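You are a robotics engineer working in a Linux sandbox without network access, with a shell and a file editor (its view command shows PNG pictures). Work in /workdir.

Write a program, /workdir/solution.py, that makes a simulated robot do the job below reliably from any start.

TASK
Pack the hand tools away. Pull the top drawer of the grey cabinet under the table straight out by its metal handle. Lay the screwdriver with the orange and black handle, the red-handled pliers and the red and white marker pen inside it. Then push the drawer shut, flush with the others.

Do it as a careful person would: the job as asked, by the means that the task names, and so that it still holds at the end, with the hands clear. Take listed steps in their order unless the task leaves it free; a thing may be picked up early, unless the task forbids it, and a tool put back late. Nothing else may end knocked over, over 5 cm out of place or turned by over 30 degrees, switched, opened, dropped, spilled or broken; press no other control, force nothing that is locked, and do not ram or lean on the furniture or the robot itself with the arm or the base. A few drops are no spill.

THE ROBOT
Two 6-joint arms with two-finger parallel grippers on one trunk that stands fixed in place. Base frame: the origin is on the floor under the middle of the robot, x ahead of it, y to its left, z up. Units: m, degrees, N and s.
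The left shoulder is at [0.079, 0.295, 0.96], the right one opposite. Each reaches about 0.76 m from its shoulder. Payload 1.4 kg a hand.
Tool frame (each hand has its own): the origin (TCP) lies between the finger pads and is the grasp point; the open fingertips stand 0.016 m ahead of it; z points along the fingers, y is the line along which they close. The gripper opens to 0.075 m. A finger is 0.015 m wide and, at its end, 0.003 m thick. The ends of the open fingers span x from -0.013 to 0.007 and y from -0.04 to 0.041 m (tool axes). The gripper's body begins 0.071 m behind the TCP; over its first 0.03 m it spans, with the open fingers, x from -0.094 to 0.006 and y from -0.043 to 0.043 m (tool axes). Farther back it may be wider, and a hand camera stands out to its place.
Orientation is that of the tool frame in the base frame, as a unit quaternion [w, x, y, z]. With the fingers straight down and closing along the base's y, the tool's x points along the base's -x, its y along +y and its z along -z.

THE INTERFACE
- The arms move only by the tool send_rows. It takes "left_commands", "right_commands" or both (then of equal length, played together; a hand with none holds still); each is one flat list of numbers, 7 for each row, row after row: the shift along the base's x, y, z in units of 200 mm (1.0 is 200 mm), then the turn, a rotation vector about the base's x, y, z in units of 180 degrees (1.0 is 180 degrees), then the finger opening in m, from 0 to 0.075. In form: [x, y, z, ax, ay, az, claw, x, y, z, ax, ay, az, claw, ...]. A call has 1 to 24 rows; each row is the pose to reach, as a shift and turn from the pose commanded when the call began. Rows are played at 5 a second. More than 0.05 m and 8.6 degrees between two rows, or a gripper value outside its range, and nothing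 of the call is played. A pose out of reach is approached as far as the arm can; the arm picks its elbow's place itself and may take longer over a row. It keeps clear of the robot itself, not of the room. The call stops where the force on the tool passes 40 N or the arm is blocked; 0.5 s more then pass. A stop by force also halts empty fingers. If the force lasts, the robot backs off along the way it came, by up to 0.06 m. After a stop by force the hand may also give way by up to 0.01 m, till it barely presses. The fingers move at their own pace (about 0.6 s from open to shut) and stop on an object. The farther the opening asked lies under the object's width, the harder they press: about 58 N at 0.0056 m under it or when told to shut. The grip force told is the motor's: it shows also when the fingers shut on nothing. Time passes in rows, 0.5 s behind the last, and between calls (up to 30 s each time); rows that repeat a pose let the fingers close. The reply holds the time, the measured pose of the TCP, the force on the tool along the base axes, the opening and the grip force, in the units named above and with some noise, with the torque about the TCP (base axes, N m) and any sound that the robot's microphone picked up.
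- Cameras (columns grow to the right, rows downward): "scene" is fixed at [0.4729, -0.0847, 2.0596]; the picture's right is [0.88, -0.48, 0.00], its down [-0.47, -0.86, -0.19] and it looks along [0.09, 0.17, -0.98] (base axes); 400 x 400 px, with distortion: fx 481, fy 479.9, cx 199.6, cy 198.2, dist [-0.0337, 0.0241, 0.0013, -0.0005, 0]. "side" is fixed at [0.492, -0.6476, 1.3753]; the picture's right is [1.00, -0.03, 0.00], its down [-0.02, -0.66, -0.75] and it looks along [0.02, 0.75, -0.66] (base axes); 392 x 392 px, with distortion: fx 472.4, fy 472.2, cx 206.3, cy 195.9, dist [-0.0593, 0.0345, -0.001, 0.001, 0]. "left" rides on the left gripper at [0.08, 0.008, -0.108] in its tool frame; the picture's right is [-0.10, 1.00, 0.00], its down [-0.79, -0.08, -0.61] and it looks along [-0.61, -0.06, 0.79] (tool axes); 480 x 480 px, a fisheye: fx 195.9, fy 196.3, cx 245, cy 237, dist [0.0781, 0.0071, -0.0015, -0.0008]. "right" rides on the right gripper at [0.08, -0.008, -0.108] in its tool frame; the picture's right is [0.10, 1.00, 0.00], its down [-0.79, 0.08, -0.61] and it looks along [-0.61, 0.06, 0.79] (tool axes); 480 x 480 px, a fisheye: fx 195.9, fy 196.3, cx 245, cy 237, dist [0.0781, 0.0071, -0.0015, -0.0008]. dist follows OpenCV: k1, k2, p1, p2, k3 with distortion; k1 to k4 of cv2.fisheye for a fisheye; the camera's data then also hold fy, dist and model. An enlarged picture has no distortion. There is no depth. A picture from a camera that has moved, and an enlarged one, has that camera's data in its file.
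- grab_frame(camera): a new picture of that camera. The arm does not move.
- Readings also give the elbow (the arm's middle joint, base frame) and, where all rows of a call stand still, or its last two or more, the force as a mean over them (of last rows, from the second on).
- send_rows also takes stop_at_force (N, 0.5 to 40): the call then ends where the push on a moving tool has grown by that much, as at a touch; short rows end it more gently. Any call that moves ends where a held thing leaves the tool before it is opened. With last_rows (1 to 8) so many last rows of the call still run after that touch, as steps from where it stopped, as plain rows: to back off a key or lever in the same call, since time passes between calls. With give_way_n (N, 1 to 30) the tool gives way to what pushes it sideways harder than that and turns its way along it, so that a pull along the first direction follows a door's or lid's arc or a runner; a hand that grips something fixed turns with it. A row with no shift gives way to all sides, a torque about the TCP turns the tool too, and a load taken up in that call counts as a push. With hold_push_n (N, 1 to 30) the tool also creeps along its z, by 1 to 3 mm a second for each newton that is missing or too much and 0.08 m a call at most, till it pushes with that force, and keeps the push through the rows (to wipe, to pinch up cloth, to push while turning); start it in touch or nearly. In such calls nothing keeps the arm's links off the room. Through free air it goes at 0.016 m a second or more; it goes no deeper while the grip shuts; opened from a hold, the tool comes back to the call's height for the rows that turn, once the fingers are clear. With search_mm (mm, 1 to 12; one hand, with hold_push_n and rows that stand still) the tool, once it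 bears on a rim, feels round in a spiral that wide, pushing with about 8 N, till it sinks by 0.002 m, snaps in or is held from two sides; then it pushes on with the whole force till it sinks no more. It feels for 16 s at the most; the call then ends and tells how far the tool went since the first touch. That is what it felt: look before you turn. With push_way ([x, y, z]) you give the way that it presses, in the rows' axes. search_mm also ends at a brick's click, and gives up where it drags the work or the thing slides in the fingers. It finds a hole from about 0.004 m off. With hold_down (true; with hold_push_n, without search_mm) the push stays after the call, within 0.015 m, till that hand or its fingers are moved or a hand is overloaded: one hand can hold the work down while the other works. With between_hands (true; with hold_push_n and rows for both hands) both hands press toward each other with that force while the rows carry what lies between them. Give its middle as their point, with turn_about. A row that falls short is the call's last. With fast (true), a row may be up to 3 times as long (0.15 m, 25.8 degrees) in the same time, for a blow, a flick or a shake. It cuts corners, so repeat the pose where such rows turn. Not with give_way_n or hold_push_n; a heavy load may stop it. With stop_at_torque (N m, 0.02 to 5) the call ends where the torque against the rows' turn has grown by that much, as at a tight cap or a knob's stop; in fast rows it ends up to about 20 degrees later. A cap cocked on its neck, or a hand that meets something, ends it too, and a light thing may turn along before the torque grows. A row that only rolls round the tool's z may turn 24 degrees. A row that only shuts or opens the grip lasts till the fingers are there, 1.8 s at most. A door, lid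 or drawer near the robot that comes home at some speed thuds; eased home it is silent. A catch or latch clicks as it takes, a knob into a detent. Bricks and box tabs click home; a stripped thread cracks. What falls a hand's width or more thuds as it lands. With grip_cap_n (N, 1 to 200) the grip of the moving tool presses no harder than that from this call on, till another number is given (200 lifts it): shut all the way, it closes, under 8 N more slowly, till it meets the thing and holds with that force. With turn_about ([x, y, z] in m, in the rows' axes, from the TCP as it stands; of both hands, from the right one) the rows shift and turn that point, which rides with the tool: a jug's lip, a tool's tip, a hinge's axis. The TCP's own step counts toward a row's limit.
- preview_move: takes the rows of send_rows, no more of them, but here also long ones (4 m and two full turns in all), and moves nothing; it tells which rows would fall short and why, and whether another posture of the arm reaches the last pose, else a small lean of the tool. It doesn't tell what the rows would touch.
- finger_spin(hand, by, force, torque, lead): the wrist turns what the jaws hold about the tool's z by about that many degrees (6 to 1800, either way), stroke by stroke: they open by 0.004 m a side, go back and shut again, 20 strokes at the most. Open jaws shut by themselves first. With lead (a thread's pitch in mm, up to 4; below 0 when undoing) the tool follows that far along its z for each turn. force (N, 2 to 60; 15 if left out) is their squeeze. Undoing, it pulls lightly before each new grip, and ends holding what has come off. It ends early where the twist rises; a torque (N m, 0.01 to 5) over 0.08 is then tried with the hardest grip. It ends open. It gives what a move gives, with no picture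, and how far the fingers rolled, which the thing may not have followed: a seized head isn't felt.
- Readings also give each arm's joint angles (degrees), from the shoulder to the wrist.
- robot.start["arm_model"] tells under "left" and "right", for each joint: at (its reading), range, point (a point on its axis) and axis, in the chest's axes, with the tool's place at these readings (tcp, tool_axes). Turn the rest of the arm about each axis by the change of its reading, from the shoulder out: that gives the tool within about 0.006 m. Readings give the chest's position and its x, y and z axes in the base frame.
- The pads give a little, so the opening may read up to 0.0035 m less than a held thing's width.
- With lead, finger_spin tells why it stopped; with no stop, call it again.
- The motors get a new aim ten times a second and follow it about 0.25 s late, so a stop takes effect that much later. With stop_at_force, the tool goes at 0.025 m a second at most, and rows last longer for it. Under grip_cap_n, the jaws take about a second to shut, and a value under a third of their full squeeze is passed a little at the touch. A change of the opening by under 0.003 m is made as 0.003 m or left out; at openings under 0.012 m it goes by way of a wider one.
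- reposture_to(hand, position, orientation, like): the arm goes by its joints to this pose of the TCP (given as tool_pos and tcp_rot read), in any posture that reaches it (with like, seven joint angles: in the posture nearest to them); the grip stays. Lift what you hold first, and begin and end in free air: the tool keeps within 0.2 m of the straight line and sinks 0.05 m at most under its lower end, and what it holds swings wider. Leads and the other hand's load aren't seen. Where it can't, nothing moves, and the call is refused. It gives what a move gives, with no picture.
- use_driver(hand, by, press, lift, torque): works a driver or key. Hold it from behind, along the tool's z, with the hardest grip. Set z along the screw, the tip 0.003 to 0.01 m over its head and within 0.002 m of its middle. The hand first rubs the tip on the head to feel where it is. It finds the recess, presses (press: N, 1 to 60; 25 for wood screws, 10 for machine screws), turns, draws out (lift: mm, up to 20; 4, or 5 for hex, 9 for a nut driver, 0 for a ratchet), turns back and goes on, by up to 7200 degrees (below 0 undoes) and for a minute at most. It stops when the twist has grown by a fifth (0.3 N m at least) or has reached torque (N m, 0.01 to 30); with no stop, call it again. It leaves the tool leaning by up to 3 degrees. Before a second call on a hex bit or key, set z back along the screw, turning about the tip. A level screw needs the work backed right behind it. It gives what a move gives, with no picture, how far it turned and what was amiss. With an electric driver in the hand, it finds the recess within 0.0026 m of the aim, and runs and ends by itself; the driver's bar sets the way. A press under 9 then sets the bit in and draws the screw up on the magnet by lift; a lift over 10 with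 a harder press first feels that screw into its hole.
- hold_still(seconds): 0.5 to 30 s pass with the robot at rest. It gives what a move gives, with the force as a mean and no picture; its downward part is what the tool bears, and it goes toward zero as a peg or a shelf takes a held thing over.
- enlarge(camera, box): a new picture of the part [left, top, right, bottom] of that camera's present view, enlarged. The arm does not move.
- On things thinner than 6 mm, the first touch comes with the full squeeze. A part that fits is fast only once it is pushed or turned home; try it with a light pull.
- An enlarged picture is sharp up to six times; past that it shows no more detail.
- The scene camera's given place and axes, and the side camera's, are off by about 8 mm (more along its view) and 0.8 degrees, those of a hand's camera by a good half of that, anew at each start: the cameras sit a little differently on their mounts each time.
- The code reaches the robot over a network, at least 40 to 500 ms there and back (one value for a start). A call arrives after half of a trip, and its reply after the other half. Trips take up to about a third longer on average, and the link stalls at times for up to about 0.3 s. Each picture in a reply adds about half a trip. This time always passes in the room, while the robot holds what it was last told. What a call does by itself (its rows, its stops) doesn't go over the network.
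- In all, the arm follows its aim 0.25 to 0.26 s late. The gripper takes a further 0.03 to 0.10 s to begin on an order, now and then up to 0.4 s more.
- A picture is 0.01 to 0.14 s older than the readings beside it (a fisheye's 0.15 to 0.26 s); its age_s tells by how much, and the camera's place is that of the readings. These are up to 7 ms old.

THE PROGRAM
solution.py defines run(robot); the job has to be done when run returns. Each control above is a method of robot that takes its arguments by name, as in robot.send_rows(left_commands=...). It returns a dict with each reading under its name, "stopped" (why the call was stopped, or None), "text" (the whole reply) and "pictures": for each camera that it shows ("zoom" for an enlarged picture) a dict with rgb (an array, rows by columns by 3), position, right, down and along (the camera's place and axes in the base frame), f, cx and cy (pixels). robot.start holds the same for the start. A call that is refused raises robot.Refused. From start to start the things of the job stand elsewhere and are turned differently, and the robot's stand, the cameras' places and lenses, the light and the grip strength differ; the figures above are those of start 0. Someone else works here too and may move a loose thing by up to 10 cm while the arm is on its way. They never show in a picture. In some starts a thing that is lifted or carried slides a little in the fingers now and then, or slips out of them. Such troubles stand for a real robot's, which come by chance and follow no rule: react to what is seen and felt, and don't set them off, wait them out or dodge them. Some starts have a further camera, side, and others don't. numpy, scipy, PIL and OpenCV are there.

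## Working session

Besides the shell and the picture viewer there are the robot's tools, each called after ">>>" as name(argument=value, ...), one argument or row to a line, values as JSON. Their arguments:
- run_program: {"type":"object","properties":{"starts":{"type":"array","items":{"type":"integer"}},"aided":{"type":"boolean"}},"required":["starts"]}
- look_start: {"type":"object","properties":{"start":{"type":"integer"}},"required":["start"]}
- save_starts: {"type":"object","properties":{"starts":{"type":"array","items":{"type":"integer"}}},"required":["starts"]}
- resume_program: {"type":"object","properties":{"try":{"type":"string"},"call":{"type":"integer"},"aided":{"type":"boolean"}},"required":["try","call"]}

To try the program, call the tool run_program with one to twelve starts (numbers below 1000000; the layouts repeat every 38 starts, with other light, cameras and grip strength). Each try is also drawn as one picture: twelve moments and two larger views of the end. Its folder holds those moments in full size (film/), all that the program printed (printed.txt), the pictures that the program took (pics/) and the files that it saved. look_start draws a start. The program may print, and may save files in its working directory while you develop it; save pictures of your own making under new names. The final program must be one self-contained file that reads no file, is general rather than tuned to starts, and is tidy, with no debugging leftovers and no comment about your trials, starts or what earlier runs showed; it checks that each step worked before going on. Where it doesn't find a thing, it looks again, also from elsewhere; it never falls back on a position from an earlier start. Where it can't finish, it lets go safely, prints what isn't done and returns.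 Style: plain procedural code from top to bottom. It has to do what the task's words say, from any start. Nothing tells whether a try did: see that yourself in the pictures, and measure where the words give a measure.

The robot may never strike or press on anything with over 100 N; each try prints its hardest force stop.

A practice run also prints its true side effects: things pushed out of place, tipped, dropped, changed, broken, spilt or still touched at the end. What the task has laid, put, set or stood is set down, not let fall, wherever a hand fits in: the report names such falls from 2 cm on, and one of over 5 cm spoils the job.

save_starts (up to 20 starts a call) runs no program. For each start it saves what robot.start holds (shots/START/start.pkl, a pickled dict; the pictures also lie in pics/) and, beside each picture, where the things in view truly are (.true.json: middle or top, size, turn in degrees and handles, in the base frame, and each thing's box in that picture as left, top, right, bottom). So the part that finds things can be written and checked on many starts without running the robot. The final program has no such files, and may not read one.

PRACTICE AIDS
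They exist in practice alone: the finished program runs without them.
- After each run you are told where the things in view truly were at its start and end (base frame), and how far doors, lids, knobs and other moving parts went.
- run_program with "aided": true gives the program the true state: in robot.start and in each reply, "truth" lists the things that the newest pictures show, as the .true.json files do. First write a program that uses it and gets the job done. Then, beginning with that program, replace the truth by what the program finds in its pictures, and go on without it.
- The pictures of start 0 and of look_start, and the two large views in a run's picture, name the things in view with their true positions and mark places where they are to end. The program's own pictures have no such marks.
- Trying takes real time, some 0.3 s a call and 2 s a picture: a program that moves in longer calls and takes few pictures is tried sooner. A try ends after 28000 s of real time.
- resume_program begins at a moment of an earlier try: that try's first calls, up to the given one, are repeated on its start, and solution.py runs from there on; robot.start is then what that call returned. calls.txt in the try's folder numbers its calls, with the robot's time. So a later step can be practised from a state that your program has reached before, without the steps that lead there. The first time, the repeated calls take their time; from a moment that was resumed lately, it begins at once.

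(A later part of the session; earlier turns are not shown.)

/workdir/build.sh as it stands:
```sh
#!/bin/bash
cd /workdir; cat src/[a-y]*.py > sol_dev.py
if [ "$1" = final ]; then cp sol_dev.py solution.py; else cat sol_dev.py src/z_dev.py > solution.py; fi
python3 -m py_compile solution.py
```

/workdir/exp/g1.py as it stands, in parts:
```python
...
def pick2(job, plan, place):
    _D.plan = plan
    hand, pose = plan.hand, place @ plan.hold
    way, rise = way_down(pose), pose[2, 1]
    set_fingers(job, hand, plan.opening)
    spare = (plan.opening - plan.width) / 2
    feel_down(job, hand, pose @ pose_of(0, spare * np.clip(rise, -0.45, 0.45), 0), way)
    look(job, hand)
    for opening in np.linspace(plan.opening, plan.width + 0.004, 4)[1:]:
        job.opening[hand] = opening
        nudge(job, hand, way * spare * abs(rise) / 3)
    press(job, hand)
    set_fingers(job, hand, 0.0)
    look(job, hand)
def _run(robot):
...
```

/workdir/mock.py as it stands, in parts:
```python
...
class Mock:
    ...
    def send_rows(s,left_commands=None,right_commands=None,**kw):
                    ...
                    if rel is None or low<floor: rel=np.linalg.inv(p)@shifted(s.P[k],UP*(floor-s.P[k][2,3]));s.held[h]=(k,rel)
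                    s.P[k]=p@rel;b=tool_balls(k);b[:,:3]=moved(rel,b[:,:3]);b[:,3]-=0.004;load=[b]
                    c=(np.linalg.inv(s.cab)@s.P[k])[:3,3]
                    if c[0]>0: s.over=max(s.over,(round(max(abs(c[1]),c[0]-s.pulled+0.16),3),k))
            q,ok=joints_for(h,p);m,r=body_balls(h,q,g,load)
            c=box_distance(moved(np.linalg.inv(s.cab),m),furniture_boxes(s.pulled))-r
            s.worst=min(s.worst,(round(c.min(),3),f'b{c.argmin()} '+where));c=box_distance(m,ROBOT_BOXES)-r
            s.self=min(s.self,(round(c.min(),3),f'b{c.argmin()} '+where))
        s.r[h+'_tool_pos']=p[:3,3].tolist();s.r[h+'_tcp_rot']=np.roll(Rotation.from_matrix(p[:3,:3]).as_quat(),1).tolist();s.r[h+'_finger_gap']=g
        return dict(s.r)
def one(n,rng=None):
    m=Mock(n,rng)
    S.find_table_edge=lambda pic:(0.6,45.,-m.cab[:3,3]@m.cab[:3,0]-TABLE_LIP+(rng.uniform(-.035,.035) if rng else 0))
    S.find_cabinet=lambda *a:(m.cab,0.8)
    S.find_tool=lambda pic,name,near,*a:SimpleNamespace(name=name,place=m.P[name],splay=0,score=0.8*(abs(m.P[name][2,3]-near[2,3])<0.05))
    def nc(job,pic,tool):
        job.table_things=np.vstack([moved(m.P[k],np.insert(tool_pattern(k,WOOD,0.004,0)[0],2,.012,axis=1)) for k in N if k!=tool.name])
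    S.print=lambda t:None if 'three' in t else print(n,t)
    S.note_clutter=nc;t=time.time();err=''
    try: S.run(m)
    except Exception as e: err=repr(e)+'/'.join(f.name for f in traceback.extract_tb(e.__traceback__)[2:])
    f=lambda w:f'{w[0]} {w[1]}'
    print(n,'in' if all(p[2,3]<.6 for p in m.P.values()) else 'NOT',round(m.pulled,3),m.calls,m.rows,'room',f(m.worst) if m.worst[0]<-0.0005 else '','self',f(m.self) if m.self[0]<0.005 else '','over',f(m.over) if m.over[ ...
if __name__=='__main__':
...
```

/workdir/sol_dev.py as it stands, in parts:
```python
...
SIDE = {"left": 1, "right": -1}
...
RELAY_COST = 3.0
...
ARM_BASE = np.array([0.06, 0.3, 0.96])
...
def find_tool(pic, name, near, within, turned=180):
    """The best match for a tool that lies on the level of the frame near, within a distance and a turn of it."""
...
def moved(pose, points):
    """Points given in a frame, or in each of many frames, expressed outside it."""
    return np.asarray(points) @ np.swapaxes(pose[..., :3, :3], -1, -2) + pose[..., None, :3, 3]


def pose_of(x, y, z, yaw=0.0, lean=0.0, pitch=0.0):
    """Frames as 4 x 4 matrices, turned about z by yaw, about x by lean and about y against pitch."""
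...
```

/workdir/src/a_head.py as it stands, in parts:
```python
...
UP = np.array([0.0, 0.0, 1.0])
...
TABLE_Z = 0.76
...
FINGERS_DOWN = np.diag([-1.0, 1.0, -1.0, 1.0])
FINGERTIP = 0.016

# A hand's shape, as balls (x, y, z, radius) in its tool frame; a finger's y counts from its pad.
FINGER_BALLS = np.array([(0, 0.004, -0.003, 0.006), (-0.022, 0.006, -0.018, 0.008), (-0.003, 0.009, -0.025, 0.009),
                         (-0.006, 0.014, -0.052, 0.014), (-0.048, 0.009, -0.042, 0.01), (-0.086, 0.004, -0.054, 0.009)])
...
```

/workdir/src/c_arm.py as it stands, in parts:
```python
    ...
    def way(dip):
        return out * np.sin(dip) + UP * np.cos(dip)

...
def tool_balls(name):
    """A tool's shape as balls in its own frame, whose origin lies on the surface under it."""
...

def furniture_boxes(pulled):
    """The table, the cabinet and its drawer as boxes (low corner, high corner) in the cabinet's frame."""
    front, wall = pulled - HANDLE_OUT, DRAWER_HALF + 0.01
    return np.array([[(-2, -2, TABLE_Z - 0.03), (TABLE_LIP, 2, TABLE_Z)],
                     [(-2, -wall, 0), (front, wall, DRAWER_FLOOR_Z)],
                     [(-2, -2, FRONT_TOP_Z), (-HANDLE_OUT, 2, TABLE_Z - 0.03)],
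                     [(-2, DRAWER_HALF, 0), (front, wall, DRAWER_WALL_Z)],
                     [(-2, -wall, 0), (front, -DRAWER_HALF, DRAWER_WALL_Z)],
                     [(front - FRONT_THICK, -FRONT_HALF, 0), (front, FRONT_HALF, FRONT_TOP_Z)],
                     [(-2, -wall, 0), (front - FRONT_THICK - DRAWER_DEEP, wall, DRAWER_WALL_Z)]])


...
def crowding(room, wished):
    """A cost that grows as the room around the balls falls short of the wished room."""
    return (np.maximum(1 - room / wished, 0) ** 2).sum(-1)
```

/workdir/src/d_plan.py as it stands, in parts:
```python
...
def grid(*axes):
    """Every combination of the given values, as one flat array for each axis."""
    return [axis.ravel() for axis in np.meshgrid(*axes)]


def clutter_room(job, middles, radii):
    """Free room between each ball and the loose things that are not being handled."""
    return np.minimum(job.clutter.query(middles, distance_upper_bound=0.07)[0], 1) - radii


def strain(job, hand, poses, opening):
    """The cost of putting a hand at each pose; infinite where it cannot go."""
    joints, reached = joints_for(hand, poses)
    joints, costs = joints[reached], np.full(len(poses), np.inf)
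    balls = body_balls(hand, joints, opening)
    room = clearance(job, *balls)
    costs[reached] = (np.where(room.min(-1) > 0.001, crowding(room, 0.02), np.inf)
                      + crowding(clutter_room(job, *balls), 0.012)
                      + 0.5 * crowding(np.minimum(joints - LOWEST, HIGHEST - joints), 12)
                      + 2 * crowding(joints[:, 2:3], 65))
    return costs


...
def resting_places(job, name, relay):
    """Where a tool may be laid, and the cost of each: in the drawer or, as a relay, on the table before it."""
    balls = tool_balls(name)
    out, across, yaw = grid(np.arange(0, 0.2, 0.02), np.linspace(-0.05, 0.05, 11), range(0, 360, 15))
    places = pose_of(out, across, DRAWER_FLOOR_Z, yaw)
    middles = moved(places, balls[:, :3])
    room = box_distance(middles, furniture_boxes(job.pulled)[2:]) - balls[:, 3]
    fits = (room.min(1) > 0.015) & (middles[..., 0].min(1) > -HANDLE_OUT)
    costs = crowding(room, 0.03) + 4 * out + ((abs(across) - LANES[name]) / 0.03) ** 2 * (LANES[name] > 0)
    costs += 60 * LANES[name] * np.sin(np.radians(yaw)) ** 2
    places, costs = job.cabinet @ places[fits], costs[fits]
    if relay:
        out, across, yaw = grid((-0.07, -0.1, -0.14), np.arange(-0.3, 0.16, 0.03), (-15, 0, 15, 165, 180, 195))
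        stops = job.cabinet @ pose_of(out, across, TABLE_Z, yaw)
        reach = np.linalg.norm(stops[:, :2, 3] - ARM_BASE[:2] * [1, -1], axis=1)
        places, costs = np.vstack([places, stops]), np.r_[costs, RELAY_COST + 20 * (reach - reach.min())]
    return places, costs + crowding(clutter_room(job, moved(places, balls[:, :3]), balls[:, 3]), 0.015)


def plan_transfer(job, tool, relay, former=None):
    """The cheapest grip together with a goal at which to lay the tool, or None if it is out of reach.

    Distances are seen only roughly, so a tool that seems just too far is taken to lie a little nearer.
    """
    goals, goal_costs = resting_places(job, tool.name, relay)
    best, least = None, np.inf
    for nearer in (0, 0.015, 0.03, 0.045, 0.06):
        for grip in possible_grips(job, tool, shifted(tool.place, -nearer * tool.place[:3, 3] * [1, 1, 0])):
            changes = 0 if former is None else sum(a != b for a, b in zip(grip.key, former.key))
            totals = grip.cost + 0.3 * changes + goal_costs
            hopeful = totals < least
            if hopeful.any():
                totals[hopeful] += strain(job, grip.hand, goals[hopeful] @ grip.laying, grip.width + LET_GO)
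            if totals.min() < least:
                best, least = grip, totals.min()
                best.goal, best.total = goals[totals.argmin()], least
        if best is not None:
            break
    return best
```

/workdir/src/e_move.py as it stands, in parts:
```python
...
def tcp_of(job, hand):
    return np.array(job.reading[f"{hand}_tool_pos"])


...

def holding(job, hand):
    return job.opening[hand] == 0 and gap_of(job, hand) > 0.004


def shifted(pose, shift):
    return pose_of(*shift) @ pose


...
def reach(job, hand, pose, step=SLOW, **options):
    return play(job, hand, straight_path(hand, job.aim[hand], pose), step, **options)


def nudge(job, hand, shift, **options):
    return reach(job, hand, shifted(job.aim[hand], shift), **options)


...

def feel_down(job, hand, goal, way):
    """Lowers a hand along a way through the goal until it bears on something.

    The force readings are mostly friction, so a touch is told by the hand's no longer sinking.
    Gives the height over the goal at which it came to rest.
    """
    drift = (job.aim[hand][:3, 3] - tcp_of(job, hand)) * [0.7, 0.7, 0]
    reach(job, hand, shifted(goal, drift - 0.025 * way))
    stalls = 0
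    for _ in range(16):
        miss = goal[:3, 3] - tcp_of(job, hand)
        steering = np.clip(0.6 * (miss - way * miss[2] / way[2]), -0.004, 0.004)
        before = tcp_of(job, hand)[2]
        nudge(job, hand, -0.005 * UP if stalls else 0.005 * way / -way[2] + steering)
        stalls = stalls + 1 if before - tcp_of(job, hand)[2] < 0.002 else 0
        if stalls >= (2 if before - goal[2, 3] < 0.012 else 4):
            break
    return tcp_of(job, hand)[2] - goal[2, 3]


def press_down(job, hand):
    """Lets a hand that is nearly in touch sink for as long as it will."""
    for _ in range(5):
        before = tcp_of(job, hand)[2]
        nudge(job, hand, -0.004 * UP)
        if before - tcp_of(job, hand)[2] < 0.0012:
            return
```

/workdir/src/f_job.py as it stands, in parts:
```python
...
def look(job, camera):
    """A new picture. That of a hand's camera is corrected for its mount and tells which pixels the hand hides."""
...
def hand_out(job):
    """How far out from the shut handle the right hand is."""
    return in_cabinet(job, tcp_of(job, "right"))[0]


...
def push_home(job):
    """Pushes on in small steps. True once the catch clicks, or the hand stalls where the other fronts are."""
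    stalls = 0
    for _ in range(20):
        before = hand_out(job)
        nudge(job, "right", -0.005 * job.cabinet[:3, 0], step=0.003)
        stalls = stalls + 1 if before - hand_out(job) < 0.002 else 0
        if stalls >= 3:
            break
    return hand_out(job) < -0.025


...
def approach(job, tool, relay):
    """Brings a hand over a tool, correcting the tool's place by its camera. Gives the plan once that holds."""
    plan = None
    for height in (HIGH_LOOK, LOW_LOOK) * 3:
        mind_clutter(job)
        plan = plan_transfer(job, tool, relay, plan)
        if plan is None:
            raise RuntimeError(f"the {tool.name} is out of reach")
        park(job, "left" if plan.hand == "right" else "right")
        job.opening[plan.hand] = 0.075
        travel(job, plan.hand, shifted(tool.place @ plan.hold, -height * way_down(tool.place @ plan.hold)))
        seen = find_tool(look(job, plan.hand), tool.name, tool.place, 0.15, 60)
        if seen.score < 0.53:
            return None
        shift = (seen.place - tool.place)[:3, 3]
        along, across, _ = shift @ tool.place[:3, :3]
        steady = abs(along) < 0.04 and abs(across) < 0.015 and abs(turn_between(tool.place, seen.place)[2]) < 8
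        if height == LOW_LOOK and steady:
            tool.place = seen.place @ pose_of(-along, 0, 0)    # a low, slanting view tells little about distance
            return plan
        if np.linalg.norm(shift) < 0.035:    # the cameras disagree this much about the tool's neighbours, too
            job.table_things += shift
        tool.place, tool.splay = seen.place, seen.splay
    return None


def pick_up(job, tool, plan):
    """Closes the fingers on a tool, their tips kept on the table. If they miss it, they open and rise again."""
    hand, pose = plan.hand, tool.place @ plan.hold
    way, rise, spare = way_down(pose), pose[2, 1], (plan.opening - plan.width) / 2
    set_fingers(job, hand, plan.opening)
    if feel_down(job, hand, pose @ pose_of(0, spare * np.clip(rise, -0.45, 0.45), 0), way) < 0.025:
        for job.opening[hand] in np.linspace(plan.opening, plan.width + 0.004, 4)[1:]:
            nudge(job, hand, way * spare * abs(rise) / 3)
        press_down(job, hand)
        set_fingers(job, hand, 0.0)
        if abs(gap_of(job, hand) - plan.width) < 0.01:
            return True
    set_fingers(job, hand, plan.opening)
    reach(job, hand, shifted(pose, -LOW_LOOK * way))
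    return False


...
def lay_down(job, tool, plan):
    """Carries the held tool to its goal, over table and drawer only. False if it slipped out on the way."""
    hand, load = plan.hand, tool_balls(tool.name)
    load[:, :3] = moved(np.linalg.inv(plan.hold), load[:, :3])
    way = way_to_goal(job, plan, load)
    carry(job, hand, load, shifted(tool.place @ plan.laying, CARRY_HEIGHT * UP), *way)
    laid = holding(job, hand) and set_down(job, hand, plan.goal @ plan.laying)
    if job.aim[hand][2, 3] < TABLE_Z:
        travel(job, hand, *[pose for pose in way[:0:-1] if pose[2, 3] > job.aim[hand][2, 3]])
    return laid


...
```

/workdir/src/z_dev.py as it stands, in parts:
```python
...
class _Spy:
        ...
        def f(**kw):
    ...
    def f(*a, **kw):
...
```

```bash
cd /workdir && python3 - <<'E'
p='src/e_move.py';s=open(p).read()
a=s.index('def feel_down')
s=s[:a]+'''def feel_down(job, hand, goal, way):
    """Lowers a hand along a way through the goal until it bears on something.

    The force readings are much friction, so a touch is told mainly by the hand's no longer sinking.
    Gives the height over the goal at which it came to rest.
    """
    drift = (job.aim[hand][:3, 3] - tcp_of(job, hand)) * [0.7, 0.7, 0]
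    reach(job, hand, shifted(goal, drift - 0.025 * way))
    stalls = 0
    for _ in range(16):
        if "forearm" in job.reading["text"]:    # it has met the table's edge
            goal, stalls = shifted(goal, 0.015 * job.cabinet[:3, 0]), 0
            nudge(job, hand, 0.015 * job.cabinet[:3, 0])
        miss = goal[:3, 3] - tcp_of(job, hand)
        steering = np.clip(0.6 * (miss - way * miss[2] / way[2]), -0.004, 0.004)
        before = tcp_of(job, hand)[2]
        nudge(job, hand, -0.005 * UP if stalls else 0.005 * way / -way[2] + steering)
        stalls = stalls + 1 if before - tcp_of(job, hand)[2] < 0.002 else 0
        if stalls >= (2 if before - goal[2, 3] < 0.012 else 4) or (stalls and support(job, hand) > 9):
            break
    return tcp_of(job, hand)[2] - goal[2, 3]


def bear_lightly(job, hand):
    """Makes a hand that is in touch press firmly enough to stay down, yet leave its fingers free to slide."""
    for _ in range(5):
        if not 4.5 < support(job, hand) < 8.5:
            nudge(job, hand, 0.003 * np.sign(support(job, hand) - 6) * UP)
'''
s=s.replace('''def holding(job''','''def support(job, hand):
    """The upward force on a hand."""
    return job.reading[f"{hand}_force"][2]


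def holding(job''')
open(p,'w').write(s)

p='src/f_job.py';s=open(p).read()
s=s.replace('''        for job.opening[hand] in np.linspace(plan.opening, plan.width + 0.004, 4)[1:]:
            nudge(job, hand, way * spare * abs(rise) / 3)
        press_down(job, hand)
''','''        for opening in np.linspace(plan.opening, plan.width + 0.004, 4)[1:]:
            bear_lightly(job, hand)
            job.opening[hand] = opening
            nudge(job, hand, way * spare * abs(rise) / 3)
        bear_lightly(job, hand)
''')
s=s.replace('''        seen = find_tool(look(job, plan.hand), tool.name, tool.place, 0.15, 60)
''','''        pic = look(job, plan.hand)
        pic["position"] -= SAG * UP
        seen = find_tool(pic, tool.name, tool.place, 0.15, 60)
''')
s=s.replace("hand, load = plan.hand, tool_balls(tool.name)","hand, load = plan.hand, load_balls(tool.name)")
s=s.replace('''    stalls = 0
    for _ in range(20):
        before = hand_out(job)
''','''    stalls, clicked = 0, job.reading.get("heard") == "click"
    for _ in range(20):
        before = hand_out(job)
''').replace('''        if stalls >= 3:
            break
    return hand_out(job) < -0.025''','''        clicked |= job.reading.get("heard") == "click"
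        if stalls >= (2 if clicked else 4):
            break
    return clicked or hand_out(job) < -0.023''')
open(p,'w').write(s)

p='src/c_arm.py';s=open(p).read()
s=s.replace('''def furniture_boxes''','''def load_balls(name):
    """The room that a held tool may take up, since it never sits quite where it was meant to."""
    balls = tool_balls(name)
    ends = [balls[side * balls[:, 0] == (side * balls[:, 0]).max()] + [side * 0.02, 0, 0, 0] for side in (-1, 1)]
    return np.vstack([balls, *ends])


def furniture_boxes''')
open(p,'w').write(s)

p='src/d_plan.py';s=open(p).read()
s=s.replace('''    costs[reached] = (np.where(room.min(-1) > 0.001, crowding(room, 0.02), np.inf)
''','''    below_table = poses[reached, 2, 3] < TABLE_Z
    costs[reached] = (np.where(room.min(-1) > 0.001, crowding(room, 0.02), np.inf)
                      + 6 * crowding(room[:, 2 * len(FINGER_BALLS):], 0.028) * below_table
''').replace("    balls = tool_balls(name)\n    out, across","    balls = load_balls(name)\n    out, across")
s=s.replace("fits = (room.min(1) > 0.015)","fits = (room.min(1) > 0.008)")
open(p,'w').write(s)
p='src/a_head.py';s=open(p).read()
s=s.replace("FINGERTIP = 0.016","FINGERTIP = 0.016\nSAG = 0.008              # an outstretched hand hangs this much lower than it reads")
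open(p,'w').write(s)
s=open('mock.py').read()
s=s.replace("s.r[h+'_finger_gap']=g","s.r[h+'_finger_gap']=g;s.r[h+'_force']=[0,0,700*max(0,floor-low)]")
s=s.replace("    f=lambda w","    err+=' '.join(PL);PL.clear()\n    f=lambda w").replace("def one(n","PL=[];_ld=S.lay_down\ndef ld(job,tool,p):\n    G=np.linalg.inv(job.cabinet)@p.goal;PL.append(f'{p.hand[0]}{p.total:.0f}'+('>' if G[2,3]>.7 else f'({G[0,3]*100:.0f},{G[1,3]*100:.0f},{np.degrees(np.arctan2(G[1,0],G[0,0])):.0f})'));return _ld(job,tool,p)\nS.lay_down=ld\ndef one(n")
s=s.replace("round(m.pulled,3),m.calls,m.rows,'room',f(m.worst) if m.worst[0]<-0.0005 else '','self',f(m.self) if m.self[0]<0.005 else '','over',f(m.over) if m.over[0]>0.07 else '','jump',f(m.jump) if m.jump[0]>15 else '',err,f't{time.time()-t:.0f}'","round(m.pulled,3) or '',err,'ROOM '+f(m.worst) if m.worst[0]<-0.0025 else '','SELF '+f(m.self) if m.self[0]<0.005 else '','OVER '+f(m.over) if m.over[0]>0.07 else '','JUMP '+f(m.jump) if m.jump[0]>15 else ''")
open('mock.py','w').write(s)
E
./build.sh; export OMP_NUM_THREADS=1; (python3 -W ignore mock.py 0 2 > v/o1 & python3 -W ignore mock.py 1 2 > v/o2; wait); cat v/o1 v/o2 | sort -n | sed 's/  */ /g;s/run.pack_tool.//' | cut -c1-170
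```

```text
0 in l1(8,-4,180) l8(6,4,15) l6> l1(14,1,-165) 
1 in l1(8,-4,180) l7(12,4,-165) l4(6,-1,-0) 
2 in l1(8,-4,180) l6(12,5,180) l1(4,0,180) 
3 in l1(8,-4,180) l11> l2(6,2,-15) l3(12,4,150) 
4 in l2(8,-4,-165) l8(12,5,180) r9> r2(4,-1,15) JUMP 16 ld/lay_down/carry/follow
5 in l1(8,-4,180) l2(12,4,-0) l5> l2(6,-1,-0) SELF 0.0 b28 pick_up/set_fingers/reach 
6 in l3> r2(8,3,-0) l8> r2(8,-3,180) r4> r5(18,0,-75) 
7 in l1(8,-4,180) l2(10,4,-0) l2(6,-1,-0) 
8 in l2(8,-4,-165) l4(12,4,180) r3(4,-0,180) 
9 in l2(8,-3,-165) l9> r2(6,2,-165) l4> r4(16,-5,15) 
10 in r2(8,4,165) l7> r2(8,-3,-0) l4> r3(4,2,-15) 
11 in l2(8,-3,-165) l7> r2(6,2,-165) l5> r4(14,-5,-165) 
12 in l2(8,-3,-165) l5> r1(8,3,-0) r4> r4(14,-5,-165) 
13 in l1(8,-4,180) l3(12,4,15) l3(14,0,-165) 
14 in l3> r2(8,3,-0) l6> r2(8,-3,180) l4> r5(18,0,-75) 
15 in l3> r2(8,4,165) l9> r2(6,-3,180) l4> r5(18,0,75) 
16 in l2(8,-3,180) l3(6,4,-0) l3> r3(14,1,15) 
17 in l4> r2(10,-4,180) l6(12,4,-0) l4(4,0,-15) 
18 in l1(8,-4,180) l5(14,5,15) l6> l3(14,0,-165) JUMP 17 ld/lay_down/carry/follow
19 in l1(8,-4,180) l6(6,1,-15) l3(14,4,-15) 
20 in l1(8,-4,180) l4(12,4,15) l4(14,0,-165) 
21 in l1(8,-4,180) l3(8,4,180) l2(4,-1,180) 
22 in l1(8,4,180) l2(6,-3,-0) l3(14,-1,165) SELF 0.004 b19 seek_on_table/views_of_table/park/travel/follow 
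23 in l2(8,-3,180) l3(12,4,15) l6> r5(16,1,15) 
24 in l1(8,-4,180) l7(12,5,15) l5(4,-1,180) 
25 in l1(8,-4,180) l7(12,5,180) l2(10,0,180) 
26 in l2(8,-4,-165) l8> r2(8,3,180) l7> l4(4,-1,180) 
27 in l1(8,-4,180) l3(12,4,180) l4(4,1,-15) 
28 in l2(8,-3,180) l5(12,5,180) l3(4,2,165) 
29 in l1(8,-4,180) l6(12,5,15) l7> l2(16,1,15) 
30 in l1(8,-4,180) l6> l2(8,3,180) l5> l2(4,-1,180) 
31 in l3(8,-4,180) l3(6,4,180) l2(6,-1,-0) SELF 0.0 b9 pick_up/feel_down/nudge/reach 
32 in l1(8,-4,180) l2(6,3,180) l5(4,-1,180) 
33 in l1(8,-4,180) l4(6,4,-0) l2(14,1,-165) 
34 in l1(8,-4,180) l3(12,4,180) l1(6,0,-0) 
35 in l2(8,-3,-165) l3(6,4,180) r3(16,-5,15) 
36 in l1(8,-4,180) l2(6,2,-0) l3(18,0,-60) 
37 in l1(8,4,180) l1(6,-3,-0) l4(14,0,165) 
```

```bash
cd /workdir && python3 - <<'E'
p='src/d_plan.py';s=open(p).read()
a=s.index('    places, costs = job.cabinet @ places[fits]');b=s.index('def plan_transfer')
s=s[:a]+'''
    def cramped(spots):
        return crowding(clutter_room(job, moved(spots, balls[:, :3]), balls[:, 3]), 0.015)

    places = job.cabinet @ places[fits]
    costs = costs[fits] + cramped(places)
    if not relay:
        return places, costs
    out, across, yaw = grid((-0.07, -0.1, -0.14), np.arange(-0.3, 0.16, 0.03), (-15, 0, 15, 165, 180, 195))
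    stops = job.cabinet @ pose_of(out, across, TABLE_Z, yaw)
    stretch = np.linalg.norm(stops[:, :2, 3] - ARM_BASE[:2] * [1, SIDE["right"]], axis=1)
    stop_costs = costs.min() + RELAY_COST + 20 * (stretch - stretch.min()) + cramped(stops)
    return np.vstack([places, stops]), np.r_[costs, stop_costs]


'''+s[b:]
open(p,'w').write(s)
E
./build.sh
```

```text
(no output)
```

>>> run_program(
  starts=[4,5,9,14,29,31],
  aided=true,
)

```text
start 4: the program ran to its end; ended at 328 s after 180 calls; force stops 0; side effects: none; picture: runs/012_start4/film.png
truly, at the start (base frame, m): top drawer middle [0.656, 0.133, 0.537], slid to 0.0 (shut 0.0, open 0.315); cross screwdriver middle [0.323, 0.298, 0.775], turned 106.0 degrees; pliers middle [0.702, 0.476, 0.768], turned 123.0 degrees; marker pen middle [0.715, 0.035, 0.769], turned -121.0 degrees
truly, at the end (base frame, m): top drawer middle [0.656, 0.133, 0.537], slid to 0.0001 (shut 0.0, open 0.315); cross screwdriver middle [0.667, 0.235, 0.531], turned 59.0 degrees; pliers middle [0.744, 0.141, 0.524], turned 60.0 degrees; marker pen middle [0.742, 0.205, 0.525], turned -135.0 degrees; parts box lid middle [0.306, 0.798, 0.786], turned to 6.8 degrees (shut 0.0, open 172.0); parts box middle [0.305, 0.797, 0.77], turned -45.0 degrees; scorched armature middle [0.472, 0.588, 0.768], turned -53.0 degrees; throttle plunger middle [0.107, 0.984, 0.81], slid to -0.0 (shut 0.0, open 0.013); parts tray middle [0.491, 0.605, 0.767], turned -45.0 degrees; speed controller middle [0.113, 0.99, 0.779], turned -45.0 degrees; rear wheelset middle [0.525, 0.59, 0.769], turned -70.0 degrees
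truly, parts that move: top drawer slides from 0 (shut) to 315 (open) mm: 0 at the start, 0 to 298.7 on the way, 0.1 at the end; parts box latch turns from 0 (shut) to 110 (open) degrees: 13 at the start, 13 to 13 on the way, 13 at the end; parts box lid turns from 0 (shut) to 172 (open) degrees: 6.8 at the start, 6.8 to 6.8 on the way, 6.8 at the end; second drawer slides from 0 (shut) to 315 (open) mm: 0 at the start, 0 to 0 on the way, 0 at the end; third drawer slides from 0 (shut) to 315 (open) mm: 0 at the start, 0 to 0 on the way, 0 at the end; fourth drawer slides from 0 (shut) to 315 (open) mm: 0 at the start, 0 to 0 on the way, 0 at the end; armature tester button slides from 0 (shut) to 3 (open) mm: -0 at the start, -0 to -0 on the way, -0 at the end; throttle plunger slides from 0 (shut) to 13 (open) mm: -0 at the start, -0 to -0 on the way, -0 at the end
The three tools are in the drawer, and it is shut.

start 5: the program ran to its end; ended at 348 s after 191 calls; force stops 0; side effects: none; picture: runs/012_start5/film.png
truly, at the start (base frame, m): top drawer middle [0.585, 0.133, 0.537], slid to 0.0 (shut 0.0, open 0.315); cross screwdriver middle [0.251, 0.301, 0.775], turned 162.0 degrees; pliers middle [0.582, 0.513, 0.768], turned -49.0 degrees; marker pen middle [0.67, 0.07, 0.769], turned 136.0 degrees; parts brush middle [0.558, 0.403, 0.768], turned -37.0 degrees
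truly, at the end (base frame, m): top drawer middle [0.585, 0.133, 0.537], slid to -0.0 (shut 0.0, open 0.315); cross screwdriver middle [0.611, 0.218, 0.531], turned 36.0 degrees; pliers middle [0.637, 0.136, 0.524], turned -125.0 degrees; marker pen middle [0.595, 0.153, 0.523], turned -120.0 degrees; parts box latch middle [0.208, 0.774, 0.782], turned to 13.0 degrees (shut 0.0, open 110.0); parts box lid middle [0.235, 0.798, 0.786], turned to 6.8 degrees (shut 0.0, open 172.0); brush holder middle [0.277, 0.766, 0.769], turned -45.0 degrees; slot car chassis middle [0.248, 0.793, 0.771], turned -45.0 degrees; parts box middle [0.235, 0.797, 0.77], turned -45.0 degrees; slot car chassis middle [0.256, 0.799, 0.771], turned -45.0 degrees; body clip middle [0.284, 0.78, 0.769], turned -45.0 degrees; split tyre middle [0.382, 0.615, 0.767], turned -45.0 degrees; slot car chassis middle [0.263, 0.806, 0.771], turned -45.0 degrees; scorched armature middle [0.401, 0.588, 0.768], turned -53.0 degrees; chipped motor magnet middle [0.401, 0.649, 0.768], turned -45.0 degrees; parts tray middle [0.42, 0.605, 0.767], turned -45.0 degrees
truly, parts that move: top drawer slides from 0 (shut) to 315 (open) mm: 0 at the start, 0 to 285.4 on the way, -0 at the end; parts box latch turns from 0 (shut) to 110 (open) degrees: 13 at the start, 13 to 13 on the way, 13 at the end; parts box lid turns from 0 (shut) to 172 (open) degrees: 6.8 at the start, 6.8 to 6.8 on the way, 6.8 at the end; second drawer slides from 0 (shut) to 315 (open) mm: 0 at the start, 0 to 0 on the way, 0 at the end; third drawer slides from 0 (shut) to 315 (open) mm: 0 at the start, 0 to 0 on the way, 0 at the end; armature tester button slides from 0 (shut) to 3 (open) mm: -0 at the start, -0 to -0 on the way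, -0 at the end; bench scale tare button slides from 0 (shut) to 2 (open) mm: -0 at the start, -0 to -0 on the way, -0 at the end; fourth drawer slides from 0 (shut) to 315 (open) mm: 0 at the start, 0 to 0 on the way, 0 at the end
The three tools are in the drawer, and it is shut.

start 9: the program ran to its end; ended at 412 s after 228 calls; force stops 0; side effects: none; picture: runs/012_start9/film.png
truly, at the start (base frame, m): top drawer middle [0.585, 0.062, 0.537], slid to 0.0 (shut 0.0, open 0.315); cross screwdriver middle [0.355, 0.181, 0.775], turned -177.0 degrees; pliers middle [0.735, 0.375, 0.768], turned 123.0 degrees; marker pen middle [0.528, 0.042, 0.769], turned -94.0 degrees; split tyre middle [0.382, 0.544, 0.767], turned -45.0 degrees; scorched armature middle [0.401, 0.517, 0.768], turned -53.0 degrees; parts tray middle [0.421, 0.534, 0.767], turned -45.0 degrees; motor armature middle [0.43, 0.555, 0.768], turned -25.0 degrees; rear wheelset middle [0.454, 0.519, 0.769], turned -70.0 degrees; motor armature middle [0.261, 0.678, 0.765], turned -150.0 degrees; motor armature middle [0.255, 0.687, 0.774], turned -107.0 degrees; brush holder middle [0.277, 0.695, 0.769], turned -45.0 degrees; motor armature middle [0.265, 0.688, 0.769], turned -56.0 degrees; motor armature middle [0.252, 0.681, 0.765], turned -120.0 degrees; box divider middle [0.248, 0.691, 0.771], turned -45.0 degrees; gear guard middle [0.271, 0.702, 0.767], turned -45.0 degrees
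truly, at the end (base frame, m): top drawer middle [0.585, 0.062, 0.537], slid to 0.0001 (shut 0.0, open 0.315); cross screwdriver middle [0.604, 0.136, 0.531], turned 64.0 degrees; pliers middle [0.664, 0.102, 0.523], turned 60.0 degrees; marker pen middle [0.548, 0.098, 0.526], turned 61.0 degrees; parts box latch middle [0.209, 0.704, 0.782], turned to 13.0 degrees (shut 0.0, open 110.0); parts box lid middle [0.235, 0.727, 0.786], turned to 6.8 degrees (shut 0.0, open 172.0); parts box middle [0.235, 0.726, 0.77], turned -45.0 degrees; slot car chassis middle [0.248, 0.722, 0.771], turned -45.0 degrees; brush holder middle [0.277, 0.695, 0.769], turned -45.0 degrees; body clip middle [0.284, 0.709, 0.769], turned -45.0 degrees; throttle plunger middle [0.037, 0.914, 0.81], slid to -0.0 (shut 0.0, open 0.013); speed controller middle [0.042, 0.919, 0.779], turned -45.0 degrees; parts tray middle [0.421, 0.534, 0.767], turned -45.0 degrees; controller lead middle [0.115, 0.936, 0.765]; rear wheelset middle [0.454, 0.519, 0.769], turned -70.0 degrees
truly, parts that move: top drawer slides from 0 (shut) to 315 (open) mm: 0 at the start, 0 to 299.8 on the way, 0.1 at the end; parts box latch turns from 0 (shut) to 110 (open) degrees: 13 at the start, 13 to 13 on the way, 13 at the end; parts box lid turns from 0 (shut) to 172 (open) degrees: 6.8 at the start, 6.8 to 6.8 on the way, 6.8 at the end; second drawer slides from 0 (shut) to 315 (open) mm: 0 at the start, 0 to 0 on the way, 0 at the end; armature tester button slides from 0 (shut) to 3 (open) mm: -0 at the start, -0 to -0 on the way, -0 at the end; bench scale tare button slides from 0 (shut) to 2 (open) mm: -0 at the start, -0 to -0 on the way, -0 at the end; third drawer slides from 0 (shut) to 315 (open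) mm: 0 at the start, 0 to 0 on the way, 0 at the end; fourth drawer slides from 0 (shut) to 315 (open) mm: 0 at the start, 0 to 0 on the way, 0 at the end
The three tools are in the drawer, and it is shut.

start 14: the program ran to its end; ended at 606 s after 293 calls; force stops 0; side effects: none; picture: runs/012_start14/film.png
truly, at the start (base frame, m): top drawer middle [0.656, 0.062, 0.537], slid to 0.0 (shut 0.0, open 0.315); cross screwdriver middle [0.527, 0.219, 0.775], turned -104.0 degrees; pliers middle [0.734, 0.424, 0.768], turned 46.0 degrees; marker pen middle [0.543, 0.075, 0.769], turned -115.0 degrees; parts brush middle [0.629, 0.333, 0.768], turned -37.0 degrees; scorched armature middle [0.472, 0.517, 0.768], turned -53.0 degrees; rear wheelset middle [0.525, 0.519, 0.769], turned -70.0 degrees; split tyre middle [0.452, 0.545, 0.767], turned -45.0 degrees; parts tray middle [0.491, 0.534, 0.767], turned -45.0 degrees; sponge middle [0.771, 0.22, 0.776]
truly, at the end (base frame, m): top drawer middle [0.656, 0.062, 0.537], slid to 0.0001 (shut 0.0, open 0.315); cross screwdriver middle [0.766, 0.092, 0.531], turned 41.0 degrees; pliers middle [0.719, 0.157, 0.523], turned 61.0 degrees; marker pen middle [0.759, 0.142, 0.525], turned -122.0 degrees; parts box lid middle [0.306, 0.728, 0.786], turned to 6.8 degrees (shut 0.0, open 172.0); speed controller middle [0.113, 0.919, 0.779], turned -45.0 degrees; parts tray middle [0.491, 0.534, 0.767], turned -45.0 degrees
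truly, parts that move: top drawer slides from 0 (shut) to 315 (open) mm: 0 at the start, 0 to 297.3 on the way, 0.1 at the end; parts box lid turns from 0 (shut) to 172 (open) degrees: 6.8 at the start, 6.8 to 6.8 on the way, 6.8 at the end; second drawer slides from 0 (shut) to 315 (open) mm: 0 at the start, 0 to 0 on the way, 0 at the end; third drawer slides from 0 (shut) to 315 (open) mm: 0 at the start, 0 to 0 on the way, 0 at the end; fourth drawer slides from 0 (shut) to 315 (open) mm: 0 at the start, 0 to 0 on the way, 0 at the end; fifth drawer slides from 0 (shut) to 315 (open) mm: 0 at the start, 0 to 0 on the way, 0 at the end; armature tester button slides from 0 (shut) to 3 (open) mm: -0 at the start, -0 to -0 on the way, -0 at the end; gauss meter button slides from 0 (shut) to 3 (open) mm: -0 at the start, -0 to -0 on the way, -0 at the end
The three tools are in the drawer, and it is shut.

start 29: the program ran to its end; ended at 356 s after 196 calls; force stops 0; side effects: none; picture: runs/012_start29/film.png
truly, at the start (base frame, m): top drawer middle [0.585, 0.203, 0.537], slid to 0.0 (shut 0.0, open 0.315); cross screwdriver middle [0.334, 0.398, 0.775], turned -99.0 degrees; pliers middle [0.684, 0.533, 0.768], turned -47.0 degrees; marker pen middle [0.689, 0.197, 0.769], turned -103.0 degrees; parts brush middle [0.559, 0.474, 0.768], turned -37.0 degrees
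truly, at the end (base frame, m): top drawer middle [0.585, 0.203, 0.537], slid to -0.0 (shut 0.0, open 0.315); cross screwdriver middle [0.663, 0.212, 0.531], turned 26.0 degrees; pliers middle [0.594, 0.273, 0.523], turned -140.0 degrees; marker pen middle [0.593, 0.223, 0.523], turned -145.0 degrees; parts box latch middle [0.209, 0.845, 0.782], turned to 13.0 degrees (shut 0.0, open 110.0); parts box lid middle [0.235, 0.869, 0.786], turned to 6.8 degrees (shut 0.0, open 172.0); slot car chassis middle [0.248, 0.863, 0.771], turned -45.0 degrees; parts box middle [0.235, 0.867, 0.77], turned -45.0 degrees; parts tray middle [0.421, 0.675, 0.767], turned -45.0 degrees; rear wheelset middle [0.454, 0.66, 0.769], turned -70.0 degrees
truly, parts that move: top drawer slides from 0 (shut) to 315 (open) mm: 0 at the start, 0 to 293.2 on the way, -0 at the end; parts box latch turns from 0 (shut) to 110 (open) degrees: 13 at the start, 13 to 13 on the way, 13 at the end; parts box lid turns from 0 (shut) to 172 (open) degrees: 6.8 at the start, 6.8 to 6.8 on the way, 6.8 at the end; second drawer slides from 0 (shut) to 315 (open) mm: 0 at the start, 0 to 0 on the way, 0 at the end; third drawer slides from 0 (shut) to 315 (open) mm: 0 at the start, 0 to 0 on the way, 0 at the end; fourth drawer slides from 0 (shut) to 315 (open) mm: 0 at the start, 0 to 0 on the way, 0 at the end; armature tester button slides from 0 (shut) to 3 (open) mm: -0 at the start, -0 to -0 on the way, -0 at the end; gauss meter button slides from 0 (shut) to 3 (open) mm: -0 at the start, -0 to -0 on the way, -0 at the end
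The three tools are in the drawer, and it is shut.

start 31: the program ran to its end; ended at 275 s after 154 calls; force stops 0; side effects: none; picture: runs/012_start31/film.png
truly, at the start (base frame, m): top drawer middle [0.585, 0.133, 0.537], slid to 0.0 (shut 0.0, open 0.315); cross screwdriver middle [0.233, 0.357, 0.775], turned 96.0 degrees; pliers middle [0.642, 0.507, 0.768], turned 54.0 degrees; marker pen middle [0.566, 0.199, 0.769], turned 163.0 degrees; parts brush middle [0.558, 0.403, 0.768], turned -37.0 degrees; scorched armature middle [0.401, 0.588, 0.768], turned -53.0 degrees; rear wheelset middle [0.454, 0.59, 0.769], turned -70.0 degrees; sponge middle [0.7, 0.29, 0.776]; parts tray middle [0.42, 0.605, 0.767], turned -45.0 degrees; split tyre middle [0.382, 0.615, 0.767], turned -45.0 degrees; motor armature middle [0.429, 0.626, 0.768], turned -25.0 degrees; chipped motor magnet middle [0.401, 0.649, 0.768], turned -45.0 degrees; armature tester button middle [0.595, 0.624, 0.787], slid to -0.0 (shut 0.0, open 0.003); cleaning rag middle [0.611, 0.156, 0.623], its own corners [[0.452, 0.148, 0.623], [0.613, 0.001, 0.624], [0.762, 0.162, 0.623], [0.601, 0.309, 0.624]], 100% lying open
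truly, at the end (base frame, m): top drawer middle [0.585, 0.133, 0.537], slid to 0.0 (shut 0.0, open 0.315); cross screwdriver middle [0.594, 0.217, 0.531], turned 54.0 degrees; pliers middle [0.667, 0.164, 0.523], turned 25.0 degrees; marker pen middle [0.631, 0.232, 0.523], turned -124.0 degrees; parts box latch middle [0.208, 0.774, 0.782], turned to 13.0 degrees (shut 0.0, open 110.0); parts box lid middle [0.235, 0.798, 0.786], turned to 6.8 degrees (shut 0.0, open 172.0); motor end bell middle [0.202, 0.812, 0.773], turned -42.0 degrees; slot car chassis middle [0.248, 0.793, 0.771], turned -45.0 degrees; parts box middle [0.235, 0.797, 0.77], turned -45.0 degrees; slot car chassis middle [0.256, 0.799, 0.771], turned -45.0 degrees; body clip middle [0.284, 0.78, 0.769], turned -45.0 degrees; slot car chassis middle [0.263, 0.806, 0.771], turned -45.0 degrees; parts tray middle [0.42, 0.605, 0.767], turned -45.0 degrees; rear wheelset middle [0.454, 0.59, 0.769], turned -70.0 degrees; gauss meter button middle [0.494, 0.725, 0.787], slid to -0.0 (shut 0.0, open 0.003)
truly, parts that move: top drawer slides from 0 (shut) to 315 (open) mm: 0 at the start, 0 to 291.6 on the way, 0 at the end; armature tester button slides from 0 (shut) to 3 (open) mm: -0 at the start, -0 to -0 on the way, -0 at the end; parts box latch turns from 0 (shut) to 110 (open) degrees: 13 at the start, 13 to 13 on the way, 13 at the end; parts box lid turns from 0 (shut) to 172 (open) degrees: 6.8 at the start, 6.8 to 6.8 on the way, 6.8 at the end; second drawer slides from 0 (shut) to 315 (open) mm: 0 at the start, 0 to 0 on the way, 0 at the end; third drawer slides from 0 (shut) to 315 (open) mm: 0 at the start, 0 to 0 on the way, 0 at the end; gauss meter button slides from 0 (shut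) to 3 (open) mm: -0 at the start, -0 to -0 on the way, -0 at the end; bench scale tare button slides from 0 (shut) to 2 (open) mm: -0 at the start, -0 to -0 on the way, -0 at the end
The three tools are in the drawer, and it is shut.
```

```bash
cd /workdir && ls && wc -l src/* && cat build.sh lg.sh cl.sh
```

```text
__pycache__
build.sh
cam.py
cl.sh
exp
grid.py
ik.py
kin.py
lg.sh
mock.py
mont.py
ov.py
pics
pk.py
runs
shots
sol_dev.py
solution.py
src
start0
summ.py
t1.py
t10.py
t11.py
t12.py
t13.py
t14.py
t15.py
t16.py
t17.py
t18.py
t19.py
t2.py
t3.py
t4.py
t5.py
t6.py
t7.py
t8.py
t9.py
v
   90 src/a_head.py
  160 src/b_see.py
   70 src/b_see2.py
  115 src/c_arm.py
  104 src/d_plan.py
  169 src/e_move.py
  319 src/f_job.py
   77 src/z_dev.py
 1104 total
#!/bin/bash
cd /workdir; cat src/[a-y]*.py > sol_dev.py
if [ "$1" = final ]; then cp sol_dev.py solution.py; else cat sol_dev.py src/z_dev.py > solution.py; fi
python3 -m py_compile solution.py
#!/bin/bash
# lg.sh run start.. : short log
r=$1; shift
for s in "$@"; do echo "== $s $(cat runs/${r}_start$s/printed.txt | grep -v 'three tools')"; grep -v '^      \.\|find_mount\|find_table_edge\|pack_tool\|^  \|Traceback\|^cpu' runs/${r}_start$s/log.txt | sed 's/find_tool //;s/^[0-9]* plan_transfer/  /;s/0\.760,//;s/0\.516,//;s/lay_down/lay/;s/find_cabinet (<[^>]*>/cab (/;s/\([^0-9]\)0\./\1./g;s/goal//;s/ERR//;s/left/L/;s/right/R/;s/^[0-9]* feel_down/  fd/;s/^[0-9]* pick_up/  pick/' | awk '/^  /{printf "%s",$0;next}{printf "\n%s",$0}END{print ""}' | sed 's/  */ /g' | cut -c1-220; done
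#!/bin/bash
# cl.sh run start from to : per-call lines
awk -v a=$3 -v b=$4 '/^      \.[0-9]/{n=substr($1,2)+0;p=(n>=a&&n<=b);if(p)printf "\n%s",$0;next} /inhand/{if(p)printf " %s",$0}END{print ""}' runs/$1_start$2/log.txt | sed 's/\([0-9]\)\.[0-9]\?\([] ]\)/\1\2/g; s/  */ /g; s/\[ /[/g; s/ \]/]/g; s/ t[0-9]* / /; s/\. inhand/ih/'
```

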